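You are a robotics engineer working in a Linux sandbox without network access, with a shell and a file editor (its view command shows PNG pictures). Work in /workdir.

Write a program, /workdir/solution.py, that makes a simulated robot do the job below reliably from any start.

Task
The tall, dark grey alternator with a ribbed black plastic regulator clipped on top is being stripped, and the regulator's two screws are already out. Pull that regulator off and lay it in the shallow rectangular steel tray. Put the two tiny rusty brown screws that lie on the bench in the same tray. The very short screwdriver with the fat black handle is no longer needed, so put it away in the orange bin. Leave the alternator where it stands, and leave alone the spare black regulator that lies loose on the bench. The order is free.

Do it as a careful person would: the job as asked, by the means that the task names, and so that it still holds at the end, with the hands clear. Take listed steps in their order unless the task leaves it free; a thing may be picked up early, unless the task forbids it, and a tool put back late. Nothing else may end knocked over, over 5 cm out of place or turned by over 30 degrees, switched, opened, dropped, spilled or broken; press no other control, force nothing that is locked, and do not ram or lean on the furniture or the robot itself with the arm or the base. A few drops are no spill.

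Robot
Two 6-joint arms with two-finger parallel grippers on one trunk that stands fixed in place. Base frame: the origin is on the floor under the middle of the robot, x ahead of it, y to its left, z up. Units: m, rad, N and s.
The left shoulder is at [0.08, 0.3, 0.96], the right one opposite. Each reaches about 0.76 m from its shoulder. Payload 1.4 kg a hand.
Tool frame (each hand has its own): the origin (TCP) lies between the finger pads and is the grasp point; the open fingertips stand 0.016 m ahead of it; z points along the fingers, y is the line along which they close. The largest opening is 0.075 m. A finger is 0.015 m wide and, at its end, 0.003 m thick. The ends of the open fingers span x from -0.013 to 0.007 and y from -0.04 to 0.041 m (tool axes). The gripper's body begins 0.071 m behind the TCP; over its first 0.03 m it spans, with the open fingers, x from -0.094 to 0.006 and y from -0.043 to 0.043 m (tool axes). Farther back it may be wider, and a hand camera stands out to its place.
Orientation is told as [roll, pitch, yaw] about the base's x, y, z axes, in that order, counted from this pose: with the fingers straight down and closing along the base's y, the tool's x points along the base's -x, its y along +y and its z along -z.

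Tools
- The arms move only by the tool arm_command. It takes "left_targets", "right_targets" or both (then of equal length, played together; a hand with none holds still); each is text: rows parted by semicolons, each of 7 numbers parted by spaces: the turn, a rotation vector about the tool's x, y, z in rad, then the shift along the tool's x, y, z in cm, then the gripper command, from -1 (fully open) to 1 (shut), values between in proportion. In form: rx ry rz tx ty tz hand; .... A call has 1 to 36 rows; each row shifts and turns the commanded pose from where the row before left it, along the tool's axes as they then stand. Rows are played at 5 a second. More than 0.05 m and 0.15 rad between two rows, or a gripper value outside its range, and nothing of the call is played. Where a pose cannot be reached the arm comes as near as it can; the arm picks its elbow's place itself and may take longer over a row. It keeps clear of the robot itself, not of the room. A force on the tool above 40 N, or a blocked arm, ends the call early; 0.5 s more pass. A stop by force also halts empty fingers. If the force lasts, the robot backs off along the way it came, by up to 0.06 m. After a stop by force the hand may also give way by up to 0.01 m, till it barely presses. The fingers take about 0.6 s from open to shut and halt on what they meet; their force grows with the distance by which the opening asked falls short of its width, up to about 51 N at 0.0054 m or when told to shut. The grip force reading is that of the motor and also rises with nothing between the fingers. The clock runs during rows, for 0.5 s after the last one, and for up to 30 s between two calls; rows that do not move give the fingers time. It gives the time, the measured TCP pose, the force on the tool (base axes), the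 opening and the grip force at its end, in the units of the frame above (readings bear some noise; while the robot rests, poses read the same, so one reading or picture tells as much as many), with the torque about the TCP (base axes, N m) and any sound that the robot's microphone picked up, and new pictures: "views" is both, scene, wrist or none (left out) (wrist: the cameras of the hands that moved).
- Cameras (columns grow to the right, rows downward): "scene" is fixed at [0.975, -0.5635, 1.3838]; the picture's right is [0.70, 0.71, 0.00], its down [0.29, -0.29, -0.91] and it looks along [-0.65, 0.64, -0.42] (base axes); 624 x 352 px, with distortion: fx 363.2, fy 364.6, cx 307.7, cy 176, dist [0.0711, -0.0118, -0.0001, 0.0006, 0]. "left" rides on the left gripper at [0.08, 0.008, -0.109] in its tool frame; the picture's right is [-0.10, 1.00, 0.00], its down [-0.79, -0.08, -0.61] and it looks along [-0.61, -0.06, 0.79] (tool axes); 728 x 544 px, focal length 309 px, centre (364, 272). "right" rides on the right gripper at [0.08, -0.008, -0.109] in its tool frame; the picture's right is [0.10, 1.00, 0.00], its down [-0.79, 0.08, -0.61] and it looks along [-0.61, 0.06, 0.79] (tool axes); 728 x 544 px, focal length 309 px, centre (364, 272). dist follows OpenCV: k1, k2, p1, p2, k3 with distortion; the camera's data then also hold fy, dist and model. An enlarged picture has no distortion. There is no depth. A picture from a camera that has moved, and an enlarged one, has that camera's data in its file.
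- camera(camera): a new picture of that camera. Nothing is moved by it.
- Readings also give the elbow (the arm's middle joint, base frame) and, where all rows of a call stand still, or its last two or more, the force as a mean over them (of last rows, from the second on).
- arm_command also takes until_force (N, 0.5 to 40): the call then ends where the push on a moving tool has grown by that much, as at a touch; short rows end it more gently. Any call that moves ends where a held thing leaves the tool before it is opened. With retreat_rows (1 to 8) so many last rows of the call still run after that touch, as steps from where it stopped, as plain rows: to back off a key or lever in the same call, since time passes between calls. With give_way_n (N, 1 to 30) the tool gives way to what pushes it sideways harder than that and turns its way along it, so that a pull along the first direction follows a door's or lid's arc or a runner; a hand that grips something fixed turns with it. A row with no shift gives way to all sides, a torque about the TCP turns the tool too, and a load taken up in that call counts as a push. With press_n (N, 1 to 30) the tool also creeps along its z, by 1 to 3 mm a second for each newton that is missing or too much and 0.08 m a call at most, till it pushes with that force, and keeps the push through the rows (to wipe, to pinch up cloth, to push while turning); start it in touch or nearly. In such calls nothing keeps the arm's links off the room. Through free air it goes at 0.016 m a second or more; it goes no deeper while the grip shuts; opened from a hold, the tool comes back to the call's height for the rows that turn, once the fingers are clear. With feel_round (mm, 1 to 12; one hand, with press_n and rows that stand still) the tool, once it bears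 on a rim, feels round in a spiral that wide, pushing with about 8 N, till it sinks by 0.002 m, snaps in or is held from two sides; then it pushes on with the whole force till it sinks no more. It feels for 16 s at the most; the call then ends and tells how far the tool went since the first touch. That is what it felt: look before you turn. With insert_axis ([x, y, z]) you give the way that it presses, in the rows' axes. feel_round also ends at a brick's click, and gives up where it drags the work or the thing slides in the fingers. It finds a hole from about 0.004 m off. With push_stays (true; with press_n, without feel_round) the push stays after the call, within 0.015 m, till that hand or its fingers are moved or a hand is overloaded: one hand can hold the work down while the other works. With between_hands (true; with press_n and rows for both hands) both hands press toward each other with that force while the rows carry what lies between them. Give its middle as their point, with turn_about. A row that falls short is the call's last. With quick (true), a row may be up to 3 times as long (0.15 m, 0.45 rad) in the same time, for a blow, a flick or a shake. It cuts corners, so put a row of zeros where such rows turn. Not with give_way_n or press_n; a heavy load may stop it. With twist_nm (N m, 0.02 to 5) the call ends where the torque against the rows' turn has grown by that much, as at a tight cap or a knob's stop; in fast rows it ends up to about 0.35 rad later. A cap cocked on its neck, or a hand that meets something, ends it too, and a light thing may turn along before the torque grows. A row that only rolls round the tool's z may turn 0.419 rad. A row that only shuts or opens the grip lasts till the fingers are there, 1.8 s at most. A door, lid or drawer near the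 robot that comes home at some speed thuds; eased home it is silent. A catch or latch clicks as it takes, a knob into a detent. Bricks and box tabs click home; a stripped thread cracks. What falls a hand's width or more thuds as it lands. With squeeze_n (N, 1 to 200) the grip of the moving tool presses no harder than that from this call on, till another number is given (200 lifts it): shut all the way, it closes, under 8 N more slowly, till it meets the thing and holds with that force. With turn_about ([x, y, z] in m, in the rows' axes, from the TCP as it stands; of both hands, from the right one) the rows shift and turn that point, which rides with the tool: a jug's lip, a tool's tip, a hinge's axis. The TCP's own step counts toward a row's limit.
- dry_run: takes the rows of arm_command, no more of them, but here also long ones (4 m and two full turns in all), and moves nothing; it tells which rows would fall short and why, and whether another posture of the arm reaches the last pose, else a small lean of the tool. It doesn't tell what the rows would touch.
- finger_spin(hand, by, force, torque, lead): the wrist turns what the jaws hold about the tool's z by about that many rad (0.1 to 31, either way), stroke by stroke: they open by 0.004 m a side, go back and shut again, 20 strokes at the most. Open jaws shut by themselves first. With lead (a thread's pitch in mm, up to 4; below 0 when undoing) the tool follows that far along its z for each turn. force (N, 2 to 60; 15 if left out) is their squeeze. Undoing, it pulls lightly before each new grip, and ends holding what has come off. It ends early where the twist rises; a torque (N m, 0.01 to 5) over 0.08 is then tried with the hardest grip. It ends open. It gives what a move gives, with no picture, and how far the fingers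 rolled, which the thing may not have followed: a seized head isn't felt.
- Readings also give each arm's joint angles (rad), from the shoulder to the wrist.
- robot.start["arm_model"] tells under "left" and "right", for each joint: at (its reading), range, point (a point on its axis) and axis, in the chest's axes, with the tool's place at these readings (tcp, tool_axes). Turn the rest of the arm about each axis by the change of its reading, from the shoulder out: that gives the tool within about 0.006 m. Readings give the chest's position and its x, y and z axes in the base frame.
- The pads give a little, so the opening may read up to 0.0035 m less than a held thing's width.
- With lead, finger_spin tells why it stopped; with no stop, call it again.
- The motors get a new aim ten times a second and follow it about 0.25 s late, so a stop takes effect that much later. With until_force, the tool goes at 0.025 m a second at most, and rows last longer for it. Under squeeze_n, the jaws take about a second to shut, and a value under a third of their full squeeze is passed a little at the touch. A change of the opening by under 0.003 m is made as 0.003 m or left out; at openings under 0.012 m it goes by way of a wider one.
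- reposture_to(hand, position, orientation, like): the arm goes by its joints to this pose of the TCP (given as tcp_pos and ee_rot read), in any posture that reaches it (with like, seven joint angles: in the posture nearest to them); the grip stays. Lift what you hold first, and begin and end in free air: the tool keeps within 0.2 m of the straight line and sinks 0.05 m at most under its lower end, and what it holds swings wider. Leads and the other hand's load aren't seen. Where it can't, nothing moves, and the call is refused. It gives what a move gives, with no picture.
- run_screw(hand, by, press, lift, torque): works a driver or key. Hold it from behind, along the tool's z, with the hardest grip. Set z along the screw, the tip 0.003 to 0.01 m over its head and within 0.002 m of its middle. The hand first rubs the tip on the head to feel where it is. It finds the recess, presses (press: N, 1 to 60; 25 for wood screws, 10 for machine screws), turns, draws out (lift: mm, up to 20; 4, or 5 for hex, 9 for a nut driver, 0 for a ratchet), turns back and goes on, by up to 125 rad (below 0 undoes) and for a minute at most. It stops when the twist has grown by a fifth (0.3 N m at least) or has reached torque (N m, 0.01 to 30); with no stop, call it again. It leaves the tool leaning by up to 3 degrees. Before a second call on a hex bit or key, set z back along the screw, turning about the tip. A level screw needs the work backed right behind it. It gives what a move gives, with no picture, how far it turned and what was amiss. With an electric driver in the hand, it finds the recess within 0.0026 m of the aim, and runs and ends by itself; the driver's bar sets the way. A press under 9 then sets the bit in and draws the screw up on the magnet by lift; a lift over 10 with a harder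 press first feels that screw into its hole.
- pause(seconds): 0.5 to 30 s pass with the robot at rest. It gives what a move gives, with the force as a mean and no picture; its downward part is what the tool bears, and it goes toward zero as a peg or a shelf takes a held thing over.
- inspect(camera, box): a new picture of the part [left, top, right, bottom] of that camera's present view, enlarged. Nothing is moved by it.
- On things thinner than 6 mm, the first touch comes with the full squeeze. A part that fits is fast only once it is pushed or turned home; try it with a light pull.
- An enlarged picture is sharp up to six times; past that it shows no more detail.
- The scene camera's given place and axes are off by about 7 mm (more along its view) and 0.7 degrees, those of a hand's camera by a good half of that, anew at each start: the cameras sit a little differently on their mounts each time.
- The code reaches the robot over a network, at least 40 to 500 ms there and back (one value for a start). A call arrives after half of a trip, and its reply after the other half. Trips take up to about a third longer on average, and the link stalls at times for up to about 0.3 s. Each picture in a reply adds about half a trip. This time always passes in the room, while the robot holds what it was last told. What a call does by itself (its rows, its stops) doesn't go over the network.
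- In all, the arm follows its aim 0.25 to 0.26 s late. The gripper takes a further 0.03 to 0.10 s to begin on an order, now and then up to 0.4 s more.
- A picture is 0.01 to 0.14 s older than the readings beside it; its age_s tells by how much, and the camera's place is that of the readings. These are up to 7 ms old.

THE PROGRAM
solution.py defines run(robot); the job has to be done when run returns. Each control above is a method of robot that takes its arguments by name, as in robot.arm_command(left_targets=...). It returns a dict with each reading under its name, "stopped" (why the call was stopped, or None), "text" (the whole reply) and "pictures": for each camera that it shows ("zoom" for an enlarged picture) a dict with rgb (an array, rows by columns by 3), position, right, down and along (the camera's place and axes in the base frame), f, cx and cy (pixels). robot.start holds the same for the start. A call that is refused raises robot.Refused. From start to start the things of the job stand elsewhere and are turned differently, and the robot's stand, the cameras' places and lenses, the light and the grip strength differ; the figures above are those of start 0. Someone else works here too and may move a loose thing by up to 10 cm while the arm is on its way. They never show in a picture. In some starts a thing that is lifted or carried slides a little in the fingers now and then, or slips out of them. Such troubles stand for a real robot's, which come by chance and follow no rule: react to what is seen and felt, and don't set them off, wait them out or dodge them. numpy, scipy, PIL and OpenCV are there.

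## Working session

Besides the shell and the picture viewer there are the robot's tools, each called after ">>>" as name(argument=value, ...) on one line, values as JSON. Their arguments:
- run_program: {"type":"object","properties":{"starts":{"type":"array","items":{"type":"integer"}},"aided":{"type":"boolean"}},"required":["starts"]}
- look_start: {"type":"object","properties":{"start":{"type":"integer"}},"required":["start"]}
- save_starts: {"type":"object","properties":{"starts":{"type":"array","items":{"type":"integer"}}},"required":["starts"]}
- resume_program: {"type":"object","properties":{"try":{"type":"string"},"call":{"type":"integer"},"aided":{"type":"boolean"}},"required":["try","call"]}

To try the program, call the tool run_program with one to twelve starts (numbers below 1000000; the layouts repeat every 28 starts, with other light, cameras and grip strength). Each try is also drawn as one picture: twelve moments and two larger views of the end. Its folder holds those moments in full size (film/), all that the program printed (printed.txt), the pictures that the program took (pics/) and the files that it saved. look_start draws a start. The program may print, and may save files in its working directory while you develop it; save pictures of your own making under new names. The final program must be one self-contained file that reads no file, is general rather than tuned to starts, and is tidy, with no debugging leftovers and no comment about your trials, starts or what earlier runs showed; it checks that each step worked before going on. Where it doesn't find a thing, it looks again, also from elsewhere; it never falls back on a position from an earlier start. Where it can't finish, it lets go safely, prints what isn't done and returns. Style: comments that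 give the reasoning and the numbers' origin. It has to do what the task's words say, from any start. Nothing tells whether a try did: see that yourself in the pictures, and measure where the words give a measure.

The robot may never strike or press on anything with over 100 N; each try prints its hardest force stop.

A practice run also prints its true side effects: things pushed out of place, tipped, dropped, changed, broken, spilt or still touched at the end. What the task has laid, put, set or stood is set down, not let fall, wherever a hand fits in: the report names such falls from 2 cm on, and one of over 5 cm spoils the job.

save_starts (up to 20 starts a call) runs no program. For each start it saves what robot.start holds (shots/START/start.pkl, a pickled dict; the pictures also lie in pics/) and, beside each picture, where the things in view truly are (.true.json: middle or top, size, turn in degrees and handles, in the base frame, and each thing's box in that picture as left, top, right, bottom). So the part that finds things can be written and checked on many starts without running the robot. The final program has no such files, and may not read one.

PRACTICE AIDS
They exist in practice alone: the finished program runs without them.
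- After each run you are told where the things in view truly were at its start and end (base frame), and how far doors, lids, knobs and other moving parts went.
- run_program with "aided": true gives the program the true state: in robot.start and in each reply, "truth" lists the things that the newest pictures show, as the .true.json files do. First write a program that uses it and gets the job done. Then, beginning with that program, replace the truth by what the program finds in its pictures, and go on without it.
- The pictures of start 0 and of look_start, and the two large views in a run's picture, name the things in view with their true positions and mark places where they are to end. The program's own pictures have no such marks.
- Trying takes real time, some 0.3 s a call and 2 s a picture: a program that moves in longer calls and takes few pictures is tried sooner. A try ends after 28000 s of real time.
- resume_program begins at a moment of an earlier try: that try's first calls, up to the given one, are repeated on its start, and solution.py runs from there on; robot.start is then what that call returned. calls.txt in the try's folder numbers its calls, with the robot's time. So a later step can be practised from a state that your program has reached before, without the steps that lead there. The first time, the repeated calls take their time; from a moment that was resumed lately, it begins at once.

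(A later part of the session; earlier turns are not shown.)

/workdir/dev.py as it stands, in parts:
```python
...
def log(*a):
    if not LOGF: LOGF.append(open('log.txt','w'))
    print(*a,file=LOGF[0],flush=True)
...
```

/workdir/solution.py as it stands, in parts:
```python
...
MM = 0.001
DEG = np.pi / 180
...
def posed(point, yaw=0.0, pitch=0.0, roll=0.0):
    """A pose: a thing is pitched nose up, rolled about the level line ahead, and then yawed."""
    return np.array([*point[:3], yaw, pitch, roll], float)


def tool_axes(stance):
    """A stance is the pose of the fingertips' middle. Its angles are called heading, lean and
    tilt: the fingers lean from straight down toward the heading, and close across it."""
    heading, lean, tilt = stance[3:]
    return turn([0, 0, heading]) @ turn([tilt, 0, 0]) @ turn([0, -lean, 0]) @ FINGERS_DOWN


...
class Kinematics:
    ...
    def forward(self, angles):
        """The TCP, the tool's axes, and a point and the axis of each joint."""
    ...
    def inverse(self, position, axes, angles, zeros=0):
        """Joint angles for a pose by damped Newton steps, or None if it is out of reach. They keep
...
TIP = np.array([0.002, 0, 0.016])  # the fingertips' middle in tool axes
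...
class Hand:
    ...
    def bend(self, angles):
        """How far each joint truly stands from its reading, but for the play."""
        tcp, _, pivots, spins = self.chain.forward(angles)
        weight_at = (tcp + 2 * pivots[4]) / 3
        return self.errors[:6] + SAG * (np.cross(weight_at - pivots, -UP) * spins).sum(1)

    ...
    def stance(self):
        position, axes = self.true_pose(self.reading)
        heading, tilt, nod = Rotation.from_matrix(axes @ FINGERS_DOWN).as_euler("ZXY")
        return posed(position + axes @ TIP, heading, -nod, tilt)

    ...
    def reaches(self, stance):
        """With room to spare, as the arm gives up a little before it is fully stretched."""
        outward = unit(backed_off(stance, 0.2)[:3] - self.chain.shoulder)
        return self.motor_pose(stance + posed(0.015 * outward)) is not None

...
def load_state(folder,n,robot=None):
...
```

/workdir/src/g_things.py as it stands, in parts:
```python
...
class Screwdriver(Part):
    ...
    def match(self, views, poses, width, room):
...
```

>>> run_program(starts=[146,147,148,149,150,151])

```text
start 146: the program ran to its end; ended at 450 s after 265 calls; force stops 0; side effects: probe red was pushed out of place; picture: runs/072_start146/film.png
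truly, at the start (base frame, m): worn regulator middle [0.598, 0.036, 1.022], turned -78.0 degrees; regulator screw middle [0.506, -0.082, 0.886], turned -106.0 degrees; steel parts tray middle [0.61, -0.125, 0.891], turned 0.0 degrees; regulator screw middle [0.513, -0.113, 0.886], turned -113.0 degrees; stubby screwdriver middle [0.645, 0.237, 0.896], turned -90.0 degrees; orange parts bin middle [0.59, -0.25, 0.915], turned 0.0 degrees; red test lead middle [0.501, 0.185, 0.831]; black test lead middle [0.501, 0.154, 0.806]; red test probe middle [0.534, 0.151, 0.885], turned -22.0 degrees; red tool tin middle [0.571, 0.413, 0.892], turned -19.0 degrees; cross bit middle [0.563, 0.424, 0.89], turned -105.0 degrees; cross-peen hammer middle [0.56, -0.535, 0.894], turned -102.0 degrees; red tin lid middle [0.591, 0.469, 0.892], turned to 180.0 degrees (shut 0.0, open 180.0); multimeter dial middle [0.653, 0.312, 0.915], turned to 0.0 degrees (shut -100.0, open 100.0); digital multimeter middle [0.662, 0.313, 0.901], turned -86.0 degrees; black test probe middle [0.569, 0.089, 0.885], turned -26.0 degrees
truly, at the end (base frame, m): worn regulator middle [0.622, -0.121, 0.898], turned -89.0 degrees; steel parts tray top [0.61, -0.125, 0.883], turned 0.0 degrees; regulator screw middle [0.566, -0.14, 0.89], turned -121.0 degrees; steel parts tray middle [0.61, -0.125, 0.891], turned 0.0 degrees; regulator screw middle [0.554, -0.103, 0.888], turned -78.0 degrees; stubby screwdriver middle [0.592, -0.247, 0.899], turned -89.0 degrees; orange parts bin middle [0.59, -0.25, 0.915], turned 0.0 degrees; cross bit middle [0.563, 0.424, 0.89], turned -105.0 degrees; red tool tin middle [0.571, 0.413, 0.892], turned -19.0 degrees; cross-peen hammer middle [0.56, -0.535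, 0.894], turned -102.0 degrees; black test lead middle [0.502, 0.178, 0.8]; multimeter dial middle [0.653, 0.312, 0.915], turned to 0.0 degrees (shut -100.0, open 100.0); red tin lid middle [0.591, 0.469, 0.892], turned to 180.0 degrees (shut 0.0, open 180.0); black test probe middle [0.568, 0.09, 0.885], turned -31.0 degrees; digital multimeter middle [0.662, 0.313, 0.901], turned -86.0 degrees; red test lead middle [0.496, 0.263, 0.737]
truly, parts that move: red tin lid turns from 0 (shut) to 180 (open) degrees: 180 at the start, 180 to 180 on the way, 180 at the end; multimeter dial turns from -100 (shut) to 100 (open) degrees: 0 at the start, 0 to 0 on the way, 0 at the end; small bench drawer slides from 0 (shut) to 320 (open) mm: 0 at the start, 0 to 0 on the way, 0 at the end; wrench socket turns from 0 (shut) to 360 (open) degrees: 0 at the start, 0 to 0 on the way, 0 at the end; wrench direction switch slides from -3 (shut) to 3 (open) mm: -3 at the start, -3 to -3 on the way, -3 at the end; yellow hold button slides from 0 (shut) to 2 (open) mm: -0 at the start, -0 to -0 on the way, -0 at the end; battery release button slides from 0 (shut) to 2 (open) mm: -0 at the start, -0 to -0 on the way, -0 at the end; wrench trigger slides from 0 (shut) to 7 (open) mm: -0 at the start, -0 to -0 on the way, -0 at the end

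start 147: the program ran to its end; ended at 362 s after 200 calls; force stops 1, the hardest at 40 N; side effects: stubby screwdriver was dropped, not set down; stubby screwdriver was let fall 5 cm into its place; picture: runs/072_start147/film.png
truly, at the start (base frame, m): worn regulator middle [0.598, 0.086, 1.022], turned -78.0 degrees; steel parts tray top [0.61, -0.075, 0.883], turned 0.0 degrees; regulator screw middle [0.502, -0.087, 0.886], turned 152.0 degrees; steel parts tray middle [0.61, -0.075, 0.891], turned 0.0 degrees; regulator screw middle [0.502, -0.119, 0.886], turned -132.0 degrees; stubby screwdriver middle [0.645, 0.287, 0.896], turned -90.0 degrees; orange parts bin middle [0.59, -0.2, 0.915], turned 0.0 degrees; red test lead middle [0.501, 0.235, 0.831]; black test lead middle [0.501, 0.204, 0.806]; cross-peen hammer middle [0.56, -0.485, 0.894], turned -102.0 degrees; cross bit middle [0.563, 0.46, 0.89], turned -103.0 degrees; black test probe middle [0.569, 0.139, 0.885], turned -26.0 degrees; red tool tin middle [0.571, 0.463, 0.892], turned -19.0 degrees; cross bit middle [0.563, 0.474, 0.89], turned -105.0 degrees; flat bit middle [0.602, 0.446, 0.89], turned -113.0 degrees; flat bit middle [0.601, 0.457, 0.89], turned -117.0 degrees
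truly, at the end (base frame, m): worn regulator middle [0.598, 0.086, 1.022], turned -78.0 degrees; steel parts tray top [0.632, -0.061, 0.883], turned -6.0 degrees; regulator screw middle [0.593, -0.041, 0.888], turned 112.0 degrees; steel parts tray middle [0.632, -0.061, 0.891], turned -6.0 degrees; regulator screw middle [0.592, -0.072, 0.888], turned -122.0 degrees; stubby screwdriver middle [0.639, -0.139, 0.896], turned -99.0 degrees; orange parts bin middle [0.595, -0.202, 0.915], turned -4.0 degrees; rear housing middle [0.785, -0.128, 0.917], turned 98.0 degrees; rotor assembly middle [0.74, -0.301, 0.941], turned -108.0 degrees; small bench drawer middle [0.644, -0.175, 0.753], slid to 0.0 (shut 0.0, open 0.32); cross-peen hammer middle [0.56, -0.485, 0.894], turned -102.0 degrees; dirty alternator middle [0.625, 0.092, 0.956], turned -78.0 degrees; vented cover middle [0.739, 0.045, 0.891], turned -82.0 degrees; red test probe middle [0.534, 0.201, 0.885], turned -22.0 degrees; plain cover middle [0.843, -0.016, 0.898], turned -89.0 degrees; red test lead middle [0.501, 0.235, 0.831]
truly, parts that move: small bench drawer slides from 0 (shut) to 320 (open) mm: 0 at the start, 0 to 0 on the way, 0 at the end; multimeter dial turns from -100 (shut) to 100 (open) degrees: 0 at the start, 0 to 0 on the way, 0 at the end; wrench socket turns from 0 (shut) to 360 (open) degrees: 0 at the start, 0 to 0 on the way, 0 at the end; wrench direction switch slides from -3 (shut) to 3 (open) mm: -3 at the start, -3 to -3 on the way, -3 at the end; yellow hold button slides from 0 (shut) to 2 (open) mm: -0 at the start, -0 to -0 on the way, -0 at the end; battery release button slides from 0 (shut) to 2 (open) mm: -0 at the start, -0 to -0 on the way, -0 at the end
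Stopped: the right hand was held up.
Not done: the screwdriver into the orange bin: it was not begun.
Not done: the regulator into the steel tray: it was not begun.

start 148: the program ran to its end; ended at 442 s after 268 calls; force stops 0; side effects: none; picture: runs/072_start148/film.png
truly, at the start (base frame, m): worn regulator middle [0.548, 0.036, 1.022], turned -78.0 degrees; steel parts tray top [0.56, -0.125, 0.883], turned 0.0 degrees; steel parts tray middle [0.56, -0.125, 0.891], turned 0.0 degrees; regulator screw middle [0.47, -0.05, 0.886], turned -90.0 degrees; stubby screwdriver middle [0.595, 0.237, 0.896], turned -90.0 degrees; orange parts bin middle [0.54, -0.25, 0.915], turned 0.0 degrees; red test lead middle [0.451, 0.185, 0.831]; red tool tin middle [0.521, 0.413, 0.892], turned -19.0 degrees; cross bit middle [0.513, 0.424, 0.89], turned -105.0 degrees; black test lead middle [0.451, 0.154, 0.806]; red test probe middle [0.484, 0.151, 0.885], turned -22.0 degrees; multimeter dial middle [0.603, 0.312, 0.915], turned to 0.0 degrees (shut -100.0, open 100.0); digital multimeter middle [0.612, 0.313, 0.901], turned -86.0 degrees; red tin lid middle [0.541, 0.469, 0.892], turned to 180.0 degrees (shut 0.0, open 180.0); black test probe middle [0.519, 0.089, 0.885], turned -26.0 degrees; cross-peen hammer middle [0.51, -0.535, 0.894], turned -102.0 degrees
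truly, at the end (base frame, m): worn regulator middle [0.573, -0.122, 0.898], turned -89.0 degrees; steel parts tray top [0.56, -0.125, 0.883], turned 0.0 degrees; regulator screw middle [0.515, -0.106, 0.888], turned -83.0 degrees; steel parts tray middle [0.56, -0.125, 0.891], turned 0.0 degrees; regulator screw middle [0.516, -0.139, 0.89], turned -120.0 degrees; stubby screwdriver middle [0.542, -0.248, 0.899], turned -90.0 degrees; orange parts bin middle [0.54, -0.25, 0.915], turned 0.0 degrees; red tool tin middle [0.521, 0.413, 0.892], turned -19.0 degrees; red test probe middle [0.484, 0.151, 0.885], turned -22.0 degrees; cross-peen hammer middle [0.51, -0.535, 0.894], turned -102.0 degrees; red test lead middle [0.451, 0.185, 0.831]; multimeter dial middle [0.603, 0.312, 0.915], turned to 0.0 degrees (shut -100.0, open 100.0); red tin lid middle [0.541, 0.469, 0.892], turned to 180.0 degrees (shut 0.0, open 180.0); digital multimeter middle [0.612, 0.313, 0.901], turned -86.0 degrees; black test lead middle [0.451, 0.154, 0.806]; black test probe middle [0.519, 0.089, 0.885], turned -26.0 degrees
truly, parts that move: multimeter dial turns from -100 (shut) to 100 (open) degrees: 0 at the start, 0 to 0 on the way, 0 at the end; red tin lid turns from 0 (shut) to 180 (open) degrees: 180 at the start, 180 to 180 on the way, 180 at the end; wrench socket turns from 0 (shut) to 360 (open) degrees: 0 at the start, 0 to 0 on the way, 0 at the end; yellow hold button slides from 0 (shut) to 2 (open) mm: -0 at the start, -0 to -0 on the way, -0 at the end; wrench trigger slides from 0 (shut) to 7 (open) mm: -0 at the start, -0 to -0 on the way, -0 at the end; small bench drawer slides from 0 (shut) to 320 (open) mm: 0 at the start, 0 to 0 on the way, 0 at the end;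 wrench direction switch slides from -3 (shut) to 3 (open) mm: -3 at the start, -3 to -3 on the way, -3 at the end; battery release button slides from 0 (shut) to 2 (open) mm: -0 at the start, -0 to -0 on the way, -0 at the end

start 149: the program ran to its end; ended at 424 s after 253 calls; force stops 1, the hardest at 40 N; side effects: none; picture: runs/072_start149/film.png
truly, at the start (base frame, m): worn regulator middle [0.498, 0.036, 1.022], turned -78.0 degrees; steel parts tray middle [0.51, -0.125, 0.891], turned 0.0 degrees; stubby screwdriver middle [0.545, 0.237, 0.896], turned -90.0 degrees; orange parts bin middle [0.49, -0.25, 0.915], turned 0.0 degrees; red test lead middle [0.401, 0.185, 0.831]; black test lead middle [0.401, 0.154, 0.806]; red test probe middle [0.434, 0.151, 0.885], turned -22.0 degrees; red tool tin middle [0.471, 0.413, 0.892], turned -19.0 degrees; cross-peen hammer middle [0.46, -0.535, 0.894], turned -102.0 degrees; multimeter dial middle [0.553, 0.312, 0.915], turned to 0.0 degrees (shut -100.0, open 100.0); red tin lid middle [0.491, 0.469, 0.892], turned to 180.0 degrees (shut 0.0, open 180.0); digital multimeter middle [0.562, 0.313, 0.901], turned -86.0 degrees; black test probe middle [0.469, 0.089, 0.885], turned -26.0 degrees; small bench drawer middle [0.544, -0.225, 0.753], slid to 0.0 (shut 0.0, open 0.32); spare regulator middle [0.587, 0.166, 0.894], turned -138.0 degrees; rotor assembly middle [0.64, -0.35, 0.941], turned -108.0 degrees
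truly, at the end (base frame, m): worn regulator middle [0.526, -0.125, 0.898], turned -90.0 degrees; steel parts tray top [0.51, -0.125, 0.883], turned 0.0 degrees; regulator screw middle [0.46, -0.11, 0.89], turned -29.0 degrees; steel parts tray middle [0.51, -0.125, 0.891], turned 0.0 degrees; regulator screw middle [0.47, -0.142, 0.89], turned 147.0 degrees; stubby screwdriver middle [0.483, -0.249, 0.899], turned -90.0 degrees; orange parts bin middle [0.49, -0.25, 0.915], turned 0.0 degrees; red tool tin middle [0.471, 0.413, 0.892], turned -19.0 degrees; red test probe middle [0.434, 0.151, 0.885], turned -22.0 degrees; cross-peen hammer middle [0.46, -0.535, 0.894], turned -102.0 degrees; multimeter dial middle [0.553, 0.312, 0.915], turned to 0.0 degrees (shut -100.0, open 100.0); red test lead middle [0.401, 0.185, 0.831]; digital multimeter middle [0.562, 0.313, 0.901], turned -86.0 degrees; red tin lid middle [0.491, 0.469, 0.892], turned to 180.0 degrees (shut 0.0, open 180.0); wrench socket middle [0.637, 0.263, 1.07], turned to 0.0 degrees (shut 0.0, open 360.0); black test probe middle [0.469, 0.089, 0.885], turned -26.0 degrees
truly, parts that move: multimeter dial turns from -100 (shut) to 100 (open) degrees: 0 at the start, 0 to 0 on the way, 0 at the end; red tin lid turns from 0 (shut) to 180 (open) degrees: 180 at the start, 180 to 180 on the way, 180 at the end; small bench drawer slides from 0 (shut) to 320 (open) mm: 0 at the start, 0 to 0 on the way, 0 at the end; wrench socket turns from 0 (shut) to 360 (open) degrees: 0 at the start, 0 to 0 on the way, 0 at the end; yellow hold button slides from 0 (shut) to 2 (open) mm: -0 at the start, -0 to -0 on the way, -0 at the end; wrench trigger slides from 0 (shut) to 7 (open) mm: -0 at the start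, -0 to -0 on the way, -0 at the end; battery release button slides from 0 (shut) to 2 (open) mm: -0 at the start, -0 to -0 on the way, -0 at the end; wrench direction switch slides from -3 (shut) to 3 (open) mm: -3 at the start, -3 to -3 on the way, -3 at the end

start 150: the program ran to its end; ended at 417 s after 249 calls; force stops 0; side effects: none; picture: runs/072_start150/film.png
truly, at the start (base frame, m): worn regulator middle [0.498, 0.086, 1.022], turned -78.0 degrees; steel parts tray top [0.51, -0.075, 0.883], turned 0.0 degrees; regulator screw middle [0.415, -0.067, 0.886], turned 19.0 degrees; steel parts tray middle [0.51, -0.075, 0.891], turned 0.0 degrees; regulator screw middle [0.401, 0.037, 0.886], turned -20.0 degrees; stubby screwdriver middle [0.545, 0.287, 0.896], turned -90.0 degrees; orange parts bin middle [0.49, -0.2, 0.915], turned 0.0 degrees; red test lead middle [0.401, 0.235, 0.831]; black test lead middle [0.401, 0.204, 0.806]; red test probe middle [0.434, 0.201, 0.885], turned -22.0 degrees; cross-peen hammer middle [0.46, -0.485, 0.894], turned -102.0 degrees; black test probe middle [0.469, 0.139, 0.885], turned -26.0 degrees; red tool tin middle [0.471, 0.463, 0.892], turned -19.0 degrees; cross bit middle [0.463, 0.474, 0.89], turned -105.0 degrees; digital multimeter middle [0.562, 0.363, 0.901], turned -86.0 degrees; red tin lid middle [0.491, 0.519, 0.892], turned to 180.0 degrees (shut 0.0, open 180.0)
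truly, at the end (base frame, m): worn regulator middle [0.52, -0.076, 0.898], turned -90.0 degrees; steel parts tray top [0.51, -0.075, 0.883], turned 0.0 degrees; regulator screw middle [0.457, -0.056, 0.888], turned 11.0 degrees; steel parts tray middle [0.51, -0.075, 0.891], turned 0.0 degrees; regulator screw middle [0.466, -0.091, 0.89], turned -71.0 degrees; stubby screwdriver middle [0.48, -0.2, 0.899], turned -90.0 degrees; orange parts bin middle [0.49, -0.2, 0.915], turned 0.0 degrees; cross-peen hammer middle [0.46, -0.485, 0.894], turned -102.0 degrees; red test probe middle [0.434, 0.201, 0.885], turned -22.0 degrees; red test lead middle [0.401, 0.235, 0.831]; red tool tin middle [0.471, 0.463, 0.892], turned -19.0 degrees; cross bit middle [0.463, 0.474, 0.89], turned -105.0 degrees; black test probe middle [0.469, 0.139, 0.885], turned -26.0 degrees; wrench socket middle [0.637, 0.313, 1.07], turned to 0.0 degrees (shut 0.0, open 360.0); digital multimeter middle [0.562, 0.363, 0.901], turned -86.0 degrees; black test lead middle [0.401, 0.204, 0.806]
truly, parts that move: red tin lid turns from 0 (shut) to 180 (open) degrees: 180 at the start, 180 to 180 on the way, 180 at the end; multimeter dial turns from -100 (shut) to 100 (open) degrees: 0 at the start, 0 to 0 on the way, 0 at the end; wrench socket turns from 0 (shut) to 360 (open) degrees: 0 at the start, 0 to 0 on the way, 0 at the end; wrench trigger slides from 0 (shut) to 7 (open) mm: -0 at the start, -0 to -0 on the way, -0 at the end; wrench direction switch slides from -3 (shut) to 3 (open) mm: -3 at the start, -3 to -3 on the way, -3 at the end; battery release button slides from 0 (shut) to 2 (open) mm: -0 at the start, -0 to -0 on the way, -0 at the end; small bench drawer slides from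 0 (shut) to 320 (open) mm: 0 at the start, 0 to 0 on the way, 0 at the end; yellow hold button slides from 0 (shut) to 2 (open) mm: -0 at the start, -0 to -0 on the way, -0 at the end

start 151: the program ran to its end; ended at 417 s after 252 calls; force stops 0; side effects: none; picture: runs/072_start151/film.png
truly, at the start (base frame, m): worn regulator middle [0.548, 0.036, 1.022], turned -78.0 degrees; steel parts tray top [0.56, -0.125, 0.883], turned 0.0 degrees; regulator screw middle [0.454, -0.138, 0.886], turned -144.0 degrees; steel parts tray middle [0.56, -0.125, 0.891], turned 0.0 degrees; regulator screw middle [0.47, -0.05, 0.886], turned -90.0 degrees; stubby screwdriver middle [0.595, 0.237, 0.896], turned -90.0 degrees; orange parts bin middle [0.54, -0.25, 0.915], turned 0.0 degrees; red test lead middle [0.451, 0.185, 0.831]; red tool tin middle [0.521, 0.413, 0.892], turned -19.0 degrees; cross bit middle [0.513, 0.424, 0.89], turned -105.0 degrees; black test lead middle [0.451, 0.154, 0.806]; red test probe middle [0.484, 0.151, 0.885], turned -22.0 degrees; multimeter dial middle [0.603, 0.312, 0.915], turned to 0.0 degrees (shut -100.0, open 100.0); digital multimeter middle [0.612, 0.313, 0.901], turned -86.0 degrees; red tin lid middle [0.541, 0.469, 0.892], turned to 180.0 degrees (shut 0.0, open 180.0); black test probe middle [0.519, 0.089, 0.885], turned -26.0 degrees
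truly, at the end (base frame, m): worn regulator middle [0.575, -0.124, 0.898], turned -89.0 degrees; steel parts tray top [0.56, -0.125, 0.883], turned 0.0 degrees; regulator screw middle [0.513, -0.107, 0.89], turned -166.0 degrees; steel parts tray middle [0.56, -0.125, 0.891], turned 0.0 degrees; regulator screw middle [0.511, -0.141, 0.89], turned -120.0 degrees; stubby screwdriver middle [0.544, -0.249, 0.899], turned -90.0 degrees; orange parts bin middle [0.54, -0.25, 0.915], turned 0.0 degrees; red test probe middle [0.484, 0.151, 0.885], turned -22.0 degrees; cross bit middle [0.513, 0.424, 0.89], turned -105.0 degrees; red tool tin middle [0.521, 0.413, 0.892], turned -19.0 degrees; cross-peen hammer middle [0.51, -0.535, 0.894], turned -102.0 degrees; red test lead middle [0.451, 0.185, 0.831]; multimeter dial middle [0.603, 0.312, 0.915], turned to 0.0 degrees (shut -100.0, open 100.0); red tin lid middle [0.541, 0.469, 0.892], turned to 180.0 degrees (shut 0.0, open 180.0); digital multimeter middle [0.612, 0.313, 0.901], turned -86.0 degrees; black test lead middle [0.451, 0.154, 0.806]
truly, parts that move: multimeter dial turns from -100 (shut) to 100 (open) degrees: 0 at the start, 0 to 0 on the way, 0 at the end; red tin lid turns from 0 (shut) to 180 (open) degrees: 180 at the start, 180 to 180 on the way, 180 at the end; wrench socket turns from 0 (shut) to 360 (open) degrees: 0 at the start, 0 to 0 on the way, 0 at the end; wrench direction switch slides from -3 (shut) to 3 (open) mm: -3 at the start, -3 to -3 on the way, -3 at the end; small bench drawer slides from 0 (shut) to 320 (open) mm: 0 at the start, 0 to 0 on the way, 0 at the end; wrench trigger slides from 0 (shut) to 7 (open) mm: -0 at the start, -0 to -0 on the way, -0 at the end; battery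 release button slides from 0 (shut) to 2 (open) mm: -0 at the start, -0 to -0 on the way, -0 at the end; yellow hold button slides from 0 (shut) to 2 (open) mm: -0 at the start, -0 to -0 on the way, -0 at the end
```

```bash
cd /workdir && cat > lg3.sh <<'E'
#!/bin/sh
# lg3.sh RUN from-pattern lines : log with steps, last creep only
cat runs/$1*/log.txt | grep -v -e 'find steel' -e 'find orange' -e route -e TEXT | cut -c1-${4:-140} | awk '/creep/{c=$0;next} {if(c)print c;c="";print}' | awk -v p="$2" '$0~p{f=1} f' | head -${3:-60}
E
chmod +x lg3.sh; ./lg3.sh 072_start146 'advance screwdriver' 75 | grep -v -e "stance.*9[89][0-9]\.[0-9]*,.*room" 
```

```text
STATE 97 advance screwdriver
   step right [ 348.9 -303.  1068.9    2.3   22.5   -2.4] [ 4.7  1.1 -0.4] 74.9 [3.1 0.6 3.1]
   step left [572.8 276.7 982.2 -36.2  35.    0. ] [-1.5 -2.4  1.3] 74.9 [7.  0.3 3. ]
   look19 left
   step left [569.1 245.4 987.4  -6.2  30.    0. ] [0.2 2.1 5.4] 74.9 [-2.3  0.6 -0.3]
   look20 left
   step left [566.  214.  982.2  23.8  35.    0. ] [-0.2  1.2  0.4] 74.9 [-10.5   3.2  -4. ]
   look21 left
  find screwdriver 3 0.63 [625 241 892] [4 0 0] | 0.63 [625 241 892] [4 0 0] | 0.10 [731 120 892] [128   0   0]
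  find fallen screwdriver 3 0.48 [569 102 915] [121  36   0] | 0.42 [628 240 893] [-1  3  0] | 0.27 [581  97 908] [163  40   0]
  stance left (array([630.2, 241.4, 882.6,   4. ,  30. ,   0. ]), 'room 60.2')
  stance left (array([630.2, 241.4, 882.6,   4. ,  30. ,   0. ]), 'room 60.2')
   step left [610.3 240.  917.2   4.   30.    0. ] [-1.6 -2.5  4.5] 42.2 [-12.7   1.1  -2.6]
   look22 left
  find screwdriver 1 0.88 [625 240 892] [2 0 0] | 0.87 [626 240 892] [-1  0  0] | 0.28 [650 227 892] [-81   0   0]
   sideways 1.5
   creep [-0.4 -0.8  2.6] [-3.2 -0.2  2.9] [ 7.6 -1.3  0.8]
  grip 26.2 [ 6.7 -0.6  0.7]
   lift [ 0.4  4.  -9.5] 23.9 [ 6.5 -0.3 -0.3]
STATE 119 picked screwdriver left
  stance left (array([520.3, -44. , 884.4,   0. ,  38. ,   0. ]), 'room 12.3')
   step left [580.5 163.3 919.7   2.9  31.8   0.2] [ -2.9   1.6 -11.1] 23.9 [ 6.3 -1.1  0.1]
   step left [528.8 123.9 917.    2.1  33.5   0.1] [-2.6  3.6 -7.1] 23.9 [ 4.4 -0.9  0.5]
   step left [524.4 109.7 917.2   2.   33.8   0.1] [-2.8  2.6 -6.9] 23.9 [ 7.5 -3.5 -0.3]
   step left [517.5 100.5 917.4   1.9  34.1   0.1] [-1.9  2.8 -8.1] 23.6 [ 4.3 -1.4 -0.7]
   step left [504.7  72.7 918.  -17.3  34.9   0.1] [-1.3  4.9 -8.6] 23.6 [ 8.8 -3.   1.2]
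   step left [505.5  42.  916.7 -55.1  35.8   0.1] [-4.7  0.8 -0.3] 23.6 [-8.6  2.6 -2.4]
   step left [502.6  32.7 932.9 -59.1  36.    0.1] [-3.7  5.4 -2.1] 23.6 [-9.4  3.6 -3.4]
   step left [499.7  23.5 929.1 -59.2  36.3   0. ] [-2.4  5.8  1.6] 23.6 [ 3.2 -1.8  2.4]
   step left [497.8   5.  915.5 -59.5  36.9   0. ] [-2.3  3.8  3.9] 23.6 [-1.6  2.   1.6]
   step left [511.1 -15.5 920.  -40.9  37.4   0. ] [-4.1  6.9 -0.7] 23.2 [-4.9  4.  -2.3]
   step left [514.8 -41.  910.4  -3.8  38.    0. ] [-1.1  3.2  1.6] 23.2 [ 5.4 -3.4  1.7]
   step left [520.3 -44.  914.4   0.   38.    0. ] [-1.   2.6  1.6] 23.2 [-8.3  8.8 -3.2]
   look23 left
   creep [ -3.3   0.1 -21.8] [-8.9  0.1 -9. ] [ 5.4 -4.6  4.2]
   step left [520.3 -44.  914.4   0.   38.    0. ] [-1.9  2.4  1.4] 22.8 [-7.7  6.9 -3.9]
TROUBLE the screwdriver met something on its way down
== screwdriver
STATE 145 advance screwdriver
  stance left (array([525.4, -44.9, 887.8, -10. ,  44. ,   0. ]), 'room 11.7')
   step left [525.4 -44.9 917.8 -10.   44.    0. ] [-4.2 -0.9 -8.4] 22.8 [ 9.2 -8.8  1. ]
   look24 left
   step left [525.4 -44.9 917.8 -10.   44.    0. ] [-4.3 -0.5 -8.7] 22.8 [ 4.1 -5.6  0.5]
STOPPED stopped in row 3 (left hand): the held thing left the tool; the commanded pose is now the measured one 253.3
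TROUBLE the screwdriver slipped out of the fingers
== screwdriver
STATE 151 advance screwdriver
   step left [ 346.   300.7 1072.1    1.2   20.9    1.3] [ 1.9  0.3 -4.9] 20.1 [-0.7 -1.8 -2.9]
   step right [492.3 -94.6 987.4  58.7  30.    0. ] [ 4.3 -6.1  3.2] 74.9 [-1.8 -1.8 -1.4]
   look25 right
   step right [480.1 -70.  991.8  28.7  25.    0. ] [ 3.9 -2.   2.9] 74.9 [2.4 0.2 1.1]
   look26 right
   step right [465.9 -46.4 987.4  -1.3  30.    0. ] [ 5.4 -1.3 -4.6] 74.9 [-0.6 -1.3 -1.3]
   look27 right
  find screwdriver 3 0.50 [533 -54 892] [-13   0   0] | 0.49 [533 -55 892] [-13   0   0] | 0.09 [ 520 -163  892] [90  0  0]
  find fallen screwdriver 3 0.48 [530 -55 893] [-17   3   0] | 0.26 [537 -61 880] [-11  -9   0] | 0.16 [ 515 -159  898] [92  0  0]
  stance right (array([526.9, -52.9, 888.4, -12.8,  42. ,   0. ]), 'room 7.4')
  stance right (array([526.9, -52.9, 888.4, -12.8,  42. ,   0. ]), 'room 7.4')
   step right [500.8 -47.  918.1 -12.8  42.    0. ] [ 5.5 -0.4  5.8] 42.2 [2.2 1.5 2.3]
   look28 right
  find screwdriver 1 0.78 [523 -54 892] [-16   0   0] | 0.77 [526 -54 892] [-15   0   0] | 0.26 [582  26 892] [-25   0   0]
   sideways 1.5
   step right [500.6 -48.5 918.1 -12.8  42.    0. ] [4.6 0.4 4.3] 42.2 [0.9 0.3 1.9]
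   creep [-0.8  0.6 -0.9] [-3.9 -0.7 -7.7] [-1.9 -1.3  1.2]
  grip 25.1 [-2.4 -0.9  0.8]
   lift [-1.8 -2.4 -7.7] 25.1 [-5.5 -4.2 -4. ]
STATE 170 picked screwdriver right
  stance right (array([ 569.4, -250.5,  897.5,    0. ,   28. ,    0. ]), 'room 8.4')
   step right [534.9 -65.6 911.9 -12.2  41.1  -0.8] [-2.1 -1.   0.5] 25.1 [-2.8 -2.5  1. ]
```

```bash
cd /workdir && ./lg3.sh 072_start147 'picked screwdriver right' 75 200
```

```text
STATE 187 picked screwdriver right
  stance right (array([ 574.1, -195.4,  890.9,   -0.5,   26. ,    0. ]), 'room 4.1')
   step right [522.2 -23.  919.5  14.   34.   -0.2] [-3.1  0.8  2.1] 26.2 [-2.6 -2.3 -0.2]
   step right [ 593.3 -117.8  953.3    6.    29.6   -0.1] [-1.6  3.1  1.2] 26.2 [-3.7 -0.3 -2.2]
   step right [ 596.5 -126.4  968.3    5.3   29.2   -0.1] [1.9 5.  7.6] 26.2 [-6.1 -2.4 -2. ]
STOPPED stopped in row 2 (right hand): the force on the tool passed its limit at 40 N (the readings are from after the stop); the commanded pose is now the measured one 335.9
   step right [ 594.1 -152.3  977.5    3.1   28.    -0.1] [-25.6   7.6 -54.5] 25.9 [-6.8 -1.2 -9.9]
TROUBLE the right hand was held up
== screwdriver
STATE 192 advance screwdriver
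  stance right (array([ 574.1, -195.4,  890.9,   -0.5,   26. ,    0. ]), 'room 4.3')
   step right [ 586.5 -187.9  950.5    0.2   25.4   -0.1] [ 7.6  1.8 24.2] 25.9 [13.6  2.8  3.5]
   step right [ 574.1 -195.4  980.9   -0.5   26.     0. ] [ 7.2  0.7 19.8] 25.9 [6.1 2.5 1.2]
   look35 right
  stance right (array([ 525.5, -175.2, 1037.1,  -18.8,   35. ,    0. ]), 'room 83.6')
   step right [ 598.4 -182.5 1003.4  -11.9   33.3    0.5] [ 3.9 -4.  37.9] 25.9 [3.5 1.2 1. ]
TROUBLE the right hand was held up
  stance right (array([522.3,   2.3, 887.2,  20. ,  38. ,   0. ]), 'room 9.6')
   step right [ 602.3 -148.7  976.5   -5.3   38.8    3. ] [ 8.7 -4.8 29. ] 25.9 [7.3 1.7 2.2]
   step right [ 611.  -153.6 1005.4   -6.    43.8    4.9] [-15.4  -7.2 -46.1] 35.8 [-5.5 -1.4 -3.2]
```

```bash
cd /workdir && tail -22 runs/072_start147/log.txt | cut -c1-330; tail -16 runs/072_start147/calls.txt | cut -c1-260; ls runs/072_start147 | head -30 | tr '\n' ' '; ls runs/072_start147/film; cat src/a_geometry.py | sed -n '110,179p'
```

```text
   step right [ 596.5 -126.4  968.3    5.3   29.2   -0.1] [1.9 5.  7.6] 26.2 [-6.1 -2.4 -2. ]
STOPPED stopped in row 2 (right hand): the force on the tool passed its limit at 40 N (the readings are from after the stop); the commanded pose is now the measured one 335.9
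TEXT ['stopped in row 2 (right hand): the force on the tool passed its limit at 40 N (the readings are from after the stop); the commanded pose is now the measured one']
   step right [ 594.1 -152.3  977.5    3.1   28.    -0.1] [-25.6   7.6 -54.5] 25.9 [-6.8 -1.2 -9.9]
TROUBLE the right hand was held up
== screwdriver
STATE 192 advance screwdriver
  stance right (array([ 574.1, -195.4,  890.9,   -0.5,   26. ,    0. ]), 'room 4.3')
  route 8
   step right [ 586.5 -187.9  950.5    0.2   25.4   -0.1] [ 7.6  1.8 24.2] 25.9 [13.6  2.8  3.5]
   step right [ 574.1 -195.4  980.9   -0.5   26.     0. ] [ 7.2  0.7 19.8] 25.9 [6.1 2.5 1.2]
   look35 right
  find orange bin 1 0.41 [ 586 -220  947] [9 0 0] | 0.26 [ 663 -207  947] [10  0  0] | 0.23 [ 542 -227  947] [9 0 0]
  stance right (array([ 525.5, -175.2, 1037.1,  -18.8,   35. ,    0. ]), 'room 83.6')
  route 9
   step right [ 598.4 -182.5 1003.4  -11.9   33.3    0.5] [ 3.9 -4.  37.9] 25.9 [3.5 1.2 1. ]
TROUBLE the right hand was held up
  stance right (array([522.3,   2.3, 887.2,  20. ,  38. ,   0. ]), 'room 9.6')
  route 26
   step right [ 602.3 -148.7  976.5   -5.3   38.8    3. ] [ 8.7 -4.8 29. ] 25.9 [7.3 1.7 2.2]
TEXT ["right hand out of reach, approached as far as the arm can: row 1 (row 1: the arm can't take that pose from this posture; short by 0.0 m and 0.105 rad)"]
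   step right [ 611.  -153.6 1005.4   -6.    43.8    4.9] [-15.4  -7.2 -46.1] 35.8 [-5.5 -1.4 -3.2]
185 322.6 s arm_command
186 324.2 s arm_command
187 325.8 s arm_command
188 330.8 s arm_command
189 333.0 s arm_command
190 334.3 s arm_command
191 335.9 s arm_command
192 337.3 s arm_command
193 340.1 s arm_command
194 341.2 s arm_command
195 341.3 s camera
196 344.0 s arm_command
197 354.1 s arm_command
198 358.6 s arm_command
199 360.1 s arm_command
200 361.9 s arm_command
calls.txt data.pkl film film.png log.txt look01.pkl look02.pkl look03.pkl look04.pkl look05.pkl look06.pkl look07.pkl look08.pkl look09.pkl look10.pkl look11.pkl look12.pkl look14.pkl look15.pkl look16.pkl look17.pkl look18.pkl look19.pkl look20.pkl look21.pkl look22.pkl look23.pkl look24.pkl look25.pkl look26.pkl 00_0s.png
01_17s.png
02_37s.png
03_83s.png
04_101s.png
05_119s.png
06_140s.png
07_179s.png
08_216s.png
09_270s.png
10_320s.png
11_362s.png
    return np.array(list(itertools.product(*axes)), float)


def wedge(first, last):
    """Corners of a block between two level rectangles, each (x from, to, y from, to, z)."""
    return np.array([grid(end[:2], end[2:4], end[4:]) for end in (first, last)]).reshape(8, 3)


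def filled(corners, spacing):
    """Points all over a wedge's faces."""
    block = corners.reshape(2, 2, 2, 3)
    lengths = [np.linalg.norm(np.diff(block, axis=i), axis=-1).max() for i in range(3)]
    shares = grid(*[np.linspace(0, 1, 2 + int(length / spacing)) for length in lengths])
    u, v, w = (np.c_[1 - s, s] for s in shares[(shares % 1 == 0).any(1)].T)
    return np.einsum("ni,nj,nk,ijkc->nc", u, v, w, block)


def climb(score, start, steps, rounds=4):
    """Pattern search for the top of score, which rates many candidates at once."""
    best = np.array(start, float)
    moves = np.unique(grid(*[(-s, 0, s) for s in steps]), axis=0)
    moves = moves[np.count_nonzero(moves, axis=1) <= 2]
    for _ in range(rounds):
        for _ in range(6):
            rating = score(best + moves)
            move = moves[rating.argmax()]
            best = best + move
            if not move.any():
                break
        moves = moves / 2
    return best, float(rating.max())


class Kinematics:
    """An arm's joint chain as robot.start describes it."""

    def __init__(self, model, chest):
        self.joints = [i for i, (low, high) in enumerate(model["range"]) if high > low]
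        self.home = np.array(model["at"])[self.joints]
        self.limits = np.array(model["range"])[self.joints]
        self.points = np.array(model["point"])[self.joints] + chest
        self.axes = unit(np.array(model["axis"])[self.joints])
        self.tcp = np.array(model["tcp"]) + chest
        self.tool = nearest_rotation(model["tool_axes"])
        self.shoulder = self.points[0]

    def forward(self, angles):
        """The TCP, the tool's axes, and a point and the axis of each joint."""
        axes, shift, pivots, spins = np.eye(3), np.zeros(3), [], []
        for point, axis, change in zip(self.points, self.axes, angles - self.home):
            pivots.append(axes @ point + shift)
            spins.append(axes @ axis)
            axes = axes @ turn(axis * change)
            shift = pivots[-1] - axes @ point
        return axes @ self.tcp + shift, axes @ self.tool, np.array(pivots), np.array(spins)

    def inverse(self, position, axes, angles, zeros=0):
        """Joint angles for a pose by damped Newton steps, or None if it is out of reach. They keep
        2 degrees from the joints' limits, which lie off by the errors of the joints' zeros."""
        lever = 0.2  # about the hand's length: weighs radians against metres
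        for _ in range(30):
            tcp, tool, pivots, spins = self.forward(angles)
            miss = np.r_[position - tcp, lever * turn_vector(axes @ tool.T)]
            if np.linalg.norm(miss) < 0.1 * MM:
                return angles
            jacobian = np.c_[np.cross(spins, tcp - pivots), lever * spins].T
            step = jacobian.T @ np.linalg.solve(jacobian @ jacobian.T + 2e-5 * np.eye(6), miss)
            step *= min(1, 0.4 / np.abs(step).max())  # short steps keep to the arm's posture
            angles = np.clip(angles + step - zeros, *(self.limits + [0.03, -0.03]).T) + zeros
        return None
```

View /workdir/runs/072_start147/film.png

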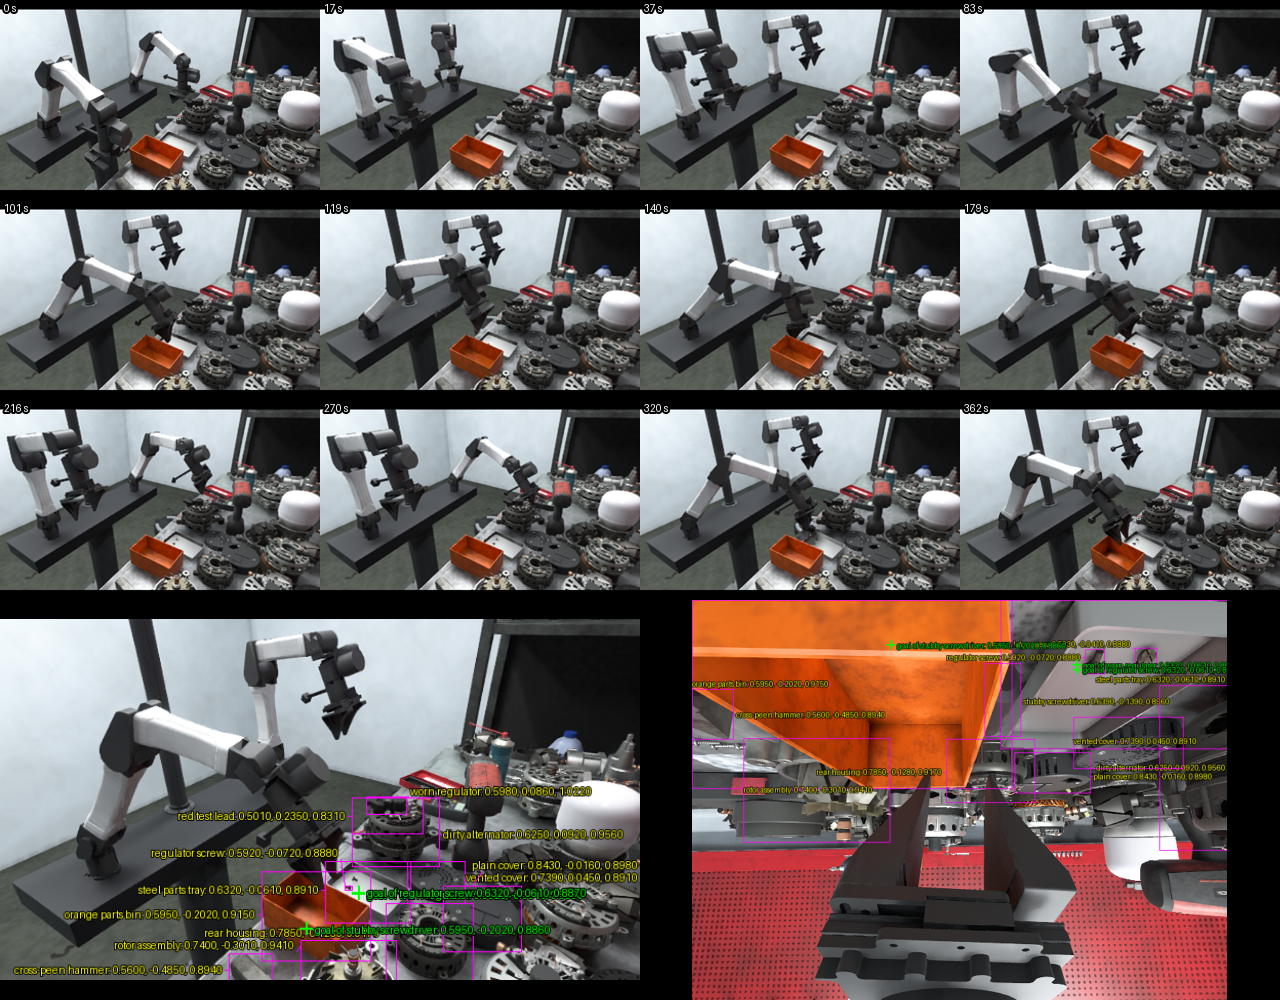

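```bash
cd /workdir && cat > t78.py <<'E'
from solution import *
np.set_printoptions(precision=3)
for n in (187,192):
    j=load_state('runs/072_start147',n);h=j.hands[1]
    print(n,'angles',h.reading.angles,'pos',h.reading.position,'aim',h.aim[0],'stance',h.stance[:3],h.stance[3:]/DEG)
print(h.chain.limits.T,'errors',h.errors[:6]/DEG,h.errors[6:9]*1e3,h.errors[9:]/DEG)
j=load_state('runs/072_start147',187);h=j.hands[1]
for s in ([522.2,-23,919.5,14,34,-.2],[593.3,-117.8,953.3,6,29.6,-.1],[596.5,-126.4,968.3,5.3,29.2,-.1],[594.1,-152.3,977.5,3.1,28,-.1],[586.5,-187.9,950.5,.2,25.4,0],[574.1,-195.4,980.9,-.5,26,0],[598.4,-182.5,1003.4,-11.9,33.3,.5]):
    s=posed(np.array(s[:3])*MM,*np.array(s[3:])*DEG);axes=tool_axes(s)
    a=h.chain.inverse(s[:3]-axes@TIP-h.errors[6:9],axes,h.reading.angles,h.errors[:6])
    m=a-h.bend(a);tcp,_,piv,sp=h.chain.forward(m)
    J=np.c_[np.cross(sp,tcp-piv),.2*sp].T
    print(s[:3],m,tcp,'sv %.4f'%np.linalg.svd(J)[1][-1],h.reaches(s))
print(h.chain.points,h.chain.axes)
E
python t78.py; grep -B6 -A3 STOPPED runs/072_start149/log.txt | cut -c1-150; grep 'step right' runs/072_start147/log.txt | cut -c1-110 | tail -32
```

```text
187 angles [0.649 0.582 1.342 0.549 1.76  0.303] pos [0.494 0.007 0.938] aim [0.494 0.006 0.945] stance [0.501 0.003 0.91 ] [16.143 35.222 -0.265]
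192 angles [0.297 0.963 0.5   1.224 1.639 0.199] pos [ 0.578 -0.144  0.962] aim [ 0.57  -0.146  0.947] stance [ 0.577 -0.143  0.936] [ 4.673 21.773 -0.894]
[[-2.583 -1.536  0.035 -1.536  0.035 -2.059]
 [ 3.019  2.059  3.054  1.536  3.107  2.059]] errors [ 0.331 -0.308  0.425  3.715  1.535  0.162] [11.745  6.684  1.566] [-0.098  0.394 -0.006]
[ 0.522 -0.023  0.919] [0.576 0.612 1.251 0.627 1.733 0.278] [ 0.517 -0.021  0.946] sv 0.0566 True
[ 0.593 -0.118  0.953] [0.341 0.871 0.643 1.038 1.664 0.208] [ 0.591 -0.118  0.98 ] sv 0.0255 False
[ 0.597 -0.126  0.968] [0.323 0.967 0.394 1.197 1.66  0.204] [ 0.594 -0.127  0.995] sv 0.0101 False
[ 0.594 -0.152  0.978] [0.277 0.989 0.303 1.286 1.652 0.199] [ 0.592 -0.154  1.004] sv 0.0042 False
[ 0.587 -0.188  0.951] [0.211 0.815 0.734 1.073 1.635 0.19 ] [ 0.586 -0.19   0.976] sv 0.0310 True
[ 0.574 -0.195  0.981] [0.203 0.757 0.714 1.14  1.639 0.193] [ 0.573 -0.197  1.007] sv 0.0301 True
[ 0.598 -0.182  1.003] [0.25  0.82  0.545 1.157 1.785 0.397] [ 0.595 -0.183  1.03 ] sv 0.0196 False
[[ 0.06  -0.3    0.919]
 [ 0.08  -0.3    0.96 ]
 [ 0.199 -0.301  1.196]
 [ 0.441 -0.302  1.126]
 [ 0.481 -0.303  1.052]
 [ 0.442 -0.302  1.016]] [[ 0.     0.     1.   ]
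 [ 0.007  1.     0.   ]
 [ 0.007  1.     0.   ]
 [ 0.007  1.     0.   ]
 [-1.     0.007 -0.01 ]
 [ 0.01   0.007 -1.   ]]
   sideways -1.4
   creep [11.1  1.5 -3.4] [4.6 0.8 1.7] [-3.6 -1.3 -0.5]
   creep [ 5.9  0.7 -0.9] [3.8 0.9 2.1] [-3.2 -0.9  1.2]
   creep [ 2.5  0.3 -0.6] [5.6 1.2 1.6] [-6.8 -1.8  1.5]
   creep [ 2.4  0.3 -0.5] [7.7 1.4 1. ] [-8.3 -1.8  3.1]
   creep [ 2.2  0.2 -0.4] [8.8 1.6 0.6] [-10.   -3.4   4.7]
STOPPED stopped in row 3 (right hand): the force on the tool passed its limit at 40 N (the readings are from after the stop); the commanded pose is no
TEXT ['stopped in row 3 (right hand): the force on the tool passed its limit at 40 N (the readings are from after the stop); the commanded pose is now
  grip 8.7 [-0.7  1.   0.2]
   lift [-3.3 -1.9 -6.1] 8.7 [ 1.9 -1.1 -4.9]
   step right [470.5 -95.7 993.3  26.4  15.    0. ] [ 0.5 -0.5  3.4] 74.9 [-7.3 -4.8 -4.1]
   step right [458.5 -80.7 990.4  -3.6  20.    0. ] [ 0.1 -1.3 -4.7] 74.9 [8.  3.9 3.4]
   step right [484.9 -88.5 918.9  26.4  15.    0. ] [-2.8  0.3  5.3] 24.0 [-4.7 -1.4  0.8]
   step right [559.  -75.4 925.   21.   20.6  -0.4] [ 2.6  6.7 11.9] 9.1 [-6.9 -3.1  0.3]
   step right [563.8 -52.3 926.    9.5  30.4   0. ] [ -3.8  -4.9 -11.2] 9.1 [13.6  6.3  2.7]
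   step right [561.2 -62.9 925.4  -3.5  33.4  -0.2] [ 0.6 -1.7 -7.7] 9.1 [ 0.3 -1.4  0. ]
   step right [559.  -63.7 945.8  -5.4  34.2  -0.1] [ 1.4 -1.  -9.5] 9.1 [ 4.9  1.3 -1.5]
   step right [540.9 -64.5 990.1  -7.3  35.    0. ] [ 2.8 -0.8 -9.2] 9.1 [ 2.6 -0.5 -1.2]
   step right [585.1 -82.4 981.5  10.8  31.7  -0.2] [1.1 3.8 9.1] 9.1 [-11.1  -4.7  -3.6]
   step right [552.8 -93.7 995.3  22.7  30.    0. ] [ -3.9   1.9 -12.1] 9.1 [12.6  4.5  3.9]
   step right [ 590.7 -110.3  983.3   40.8   32.1   -0.1] [0.8 3.4 7.4] 9.1 [-7.  -0.9 -2. ]
   step right [ 565.3 -122.7  990.1   52.7   35.     0. ] [ -2.    2.4 -10.4] 9.1 [13.1  4.2  4.7]
   step right [ 584.  -106.4  930.8   44.2   33.6    0.9] [ 1.2 -1.7  7.7] 9.1 [6.6 0.6 3.6]
   step right [591.7 -37.  926.2   2.2  35.4   0. ] [ 2.5 -1.7  5.3] 9.1 [-12.8  -6.9  -3.7]
   step right [591.7 -37.  926.2   2.2  35.4   0. ] [1.8 0.2 7.3] 19.0 [-10.7  -6.2  -2.9]
   step right [529.  -33.3 977.1  -3.7  35.    0. ] [ 2.3  1.7 -5.4] 19.0 [ 1.8  0.1 -1.3]
   step right [542.6 -61.8 982.3  26.3  30.    0. ] [0.3 3.7 6.3] 74.9 [7.  4.3 3.9]
   step right [556.9 -89.9 977.1  56.3  35.    0. ] [-0.1  2.2  4.1] 74.9 [4.4 1.8 2.5]
   step right [ 343.8 -294.2 1066.9   -0.2   18.1   -2.1] [ 2.9  3.3 -1.2] 74.9 [ 3.9 -0.1  4.3]
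   step right [490.7 -45.8 990.3  63.7  30.    0. ] [ 2.1 -4.7  3.8] 74.9 [-9.2 -4.6 -4.6]
   step right [476.4 -22.3 994.7  33.7  25.    0. ] [ 1.7 -1.9  2.5] 74.9 [8.5 4.5 5.4]
   step right [460.2  -0.1 990.3   3.7  30.    0. ] [ 0.8 -0.3 -4.4] 74.9 [-2.3 -3.1 -3.1]
   step right [500.6   0.4 918.5  15.6  36.    0. ] [-2.9  1.4 -3.8] 42.0 [1.8 1.7 1.2]
   step right [522.2 -23.  919.5  14.   34.   -0.2] [-3.1  0.8  2.1] 26.2 [-2.6 -2.3 -0.2]
   step right [ 593.3 -117.8  953.3    6.    29.6   -0.1] [-1.6  3.1  1.2] 26.2 [-3.7 -0.3 -2.2]
   step right [ 596.5 -126.4  968.3    5.3   29.2   -0.1] [1.9 5.  7.6] 26.2 [-6.1 -2.4 -2. ]
   step right [ 594.1 -152.3  977.5    3.1   28.    -0.1] [-25.6   7.6 -54.5] 25.9 [-6.8 -1.2 -9.9]
   step right [ 586.5 -187.9  950.5    0.2   25.4   -0.1] [ 7.6  1.8 24.2] 25.9 [13.6  2.8  3.5]
   step right [ 574.1 -195.4  980.9   -0.5   26.     0. ] [ 7.2  0.7 19.8] 25.9 [6.1 2.5 1.2]
   step right [ 598.4 -182.5 1003.4  -11.9   33.3    0.5] [ 3.9 -4.  37.9] 25.9 [3.5 1.2 1. ]
   step right [ 602.3 -148.7  976.5   -5.3   38.8    3. ] [ 8.7 -4.8 29. ] 25.9 [7.3 1.7 2.2]
   step right [ 611.  -153.6 1005.4   -6.    43.8    4.9] [-15.4  -7.2 -46.1] 35.8 [-5.5 -1.4 -3.2]
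```

```bash
cd /workdir; cat sv.py | head -12; python sv.py 072 2 0.9 146:22 146:23 146:24 146:25; python - <<'E'
import glob,re
# how the opening changes while carrying
for f in sorted(glob.glob('runs/0[5-9]*/log.txt')):
    cur=None;seq=None
    for l in open(f):
        if l.startswith('STATE') and 'advance' in l:
            if seq and len(seq)>1 and max(seq[0]-x for x in seq if x>.3*seq[0])>.7 if seq and any(x>.3*seq[0] for x in seq) else False: print(f[5:-8],cur,[x for i,x in enumerate(seq) if i==0 or x!=seq[i-1]])
            cur=l.split('advance')[1].strip();seq=None
        m=re.match(r'\s+grip (\S+)',l)
        if m and float(m[1])>2: seq=[float(m[1])]
        m=re.match(r'\s+(step|lift).*\] (\d+\.\d) \[',l)
        if m and seq and float(m[2])<seq[0]+3: seq.append(float(m[2]))
E
```

```text
# sv.py run cols scale names... : montage of saved views
exec(open('load.py').read())
ims=[]
for n in sys.argv[4:]:
    st,n=n.split(':') if ':' in n else ('*',n);run=glob.glob('runs/%s_start%s'%(sys.argv[1],st))[0]
    f=glob.glob(f'{run}/[lz]oo[km]{n}.pkl')[0];v=unpack(pickle.load(open(f,'rb')))
    im=draw(v,[],None,gamma=.75);im=cv2.resize(im,(728,544));cv2.putText(im,f[9:-4],(5,25),0,.9,(0,255,255),2);ims.append(im)
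mont(ims,int(sys.argv[2]),'v/a.png',float(sys.argv[3]))
056_start114 screw [12.8, 8.6]
069_start141 screwdriver [25.8, 22.0, 0.0]
069_start145 screwdriver [29.8, 29.6, 28.1]
072_start146 screwdriver [26.2, 23.9, 23.6, 23.2, 22.8]
```

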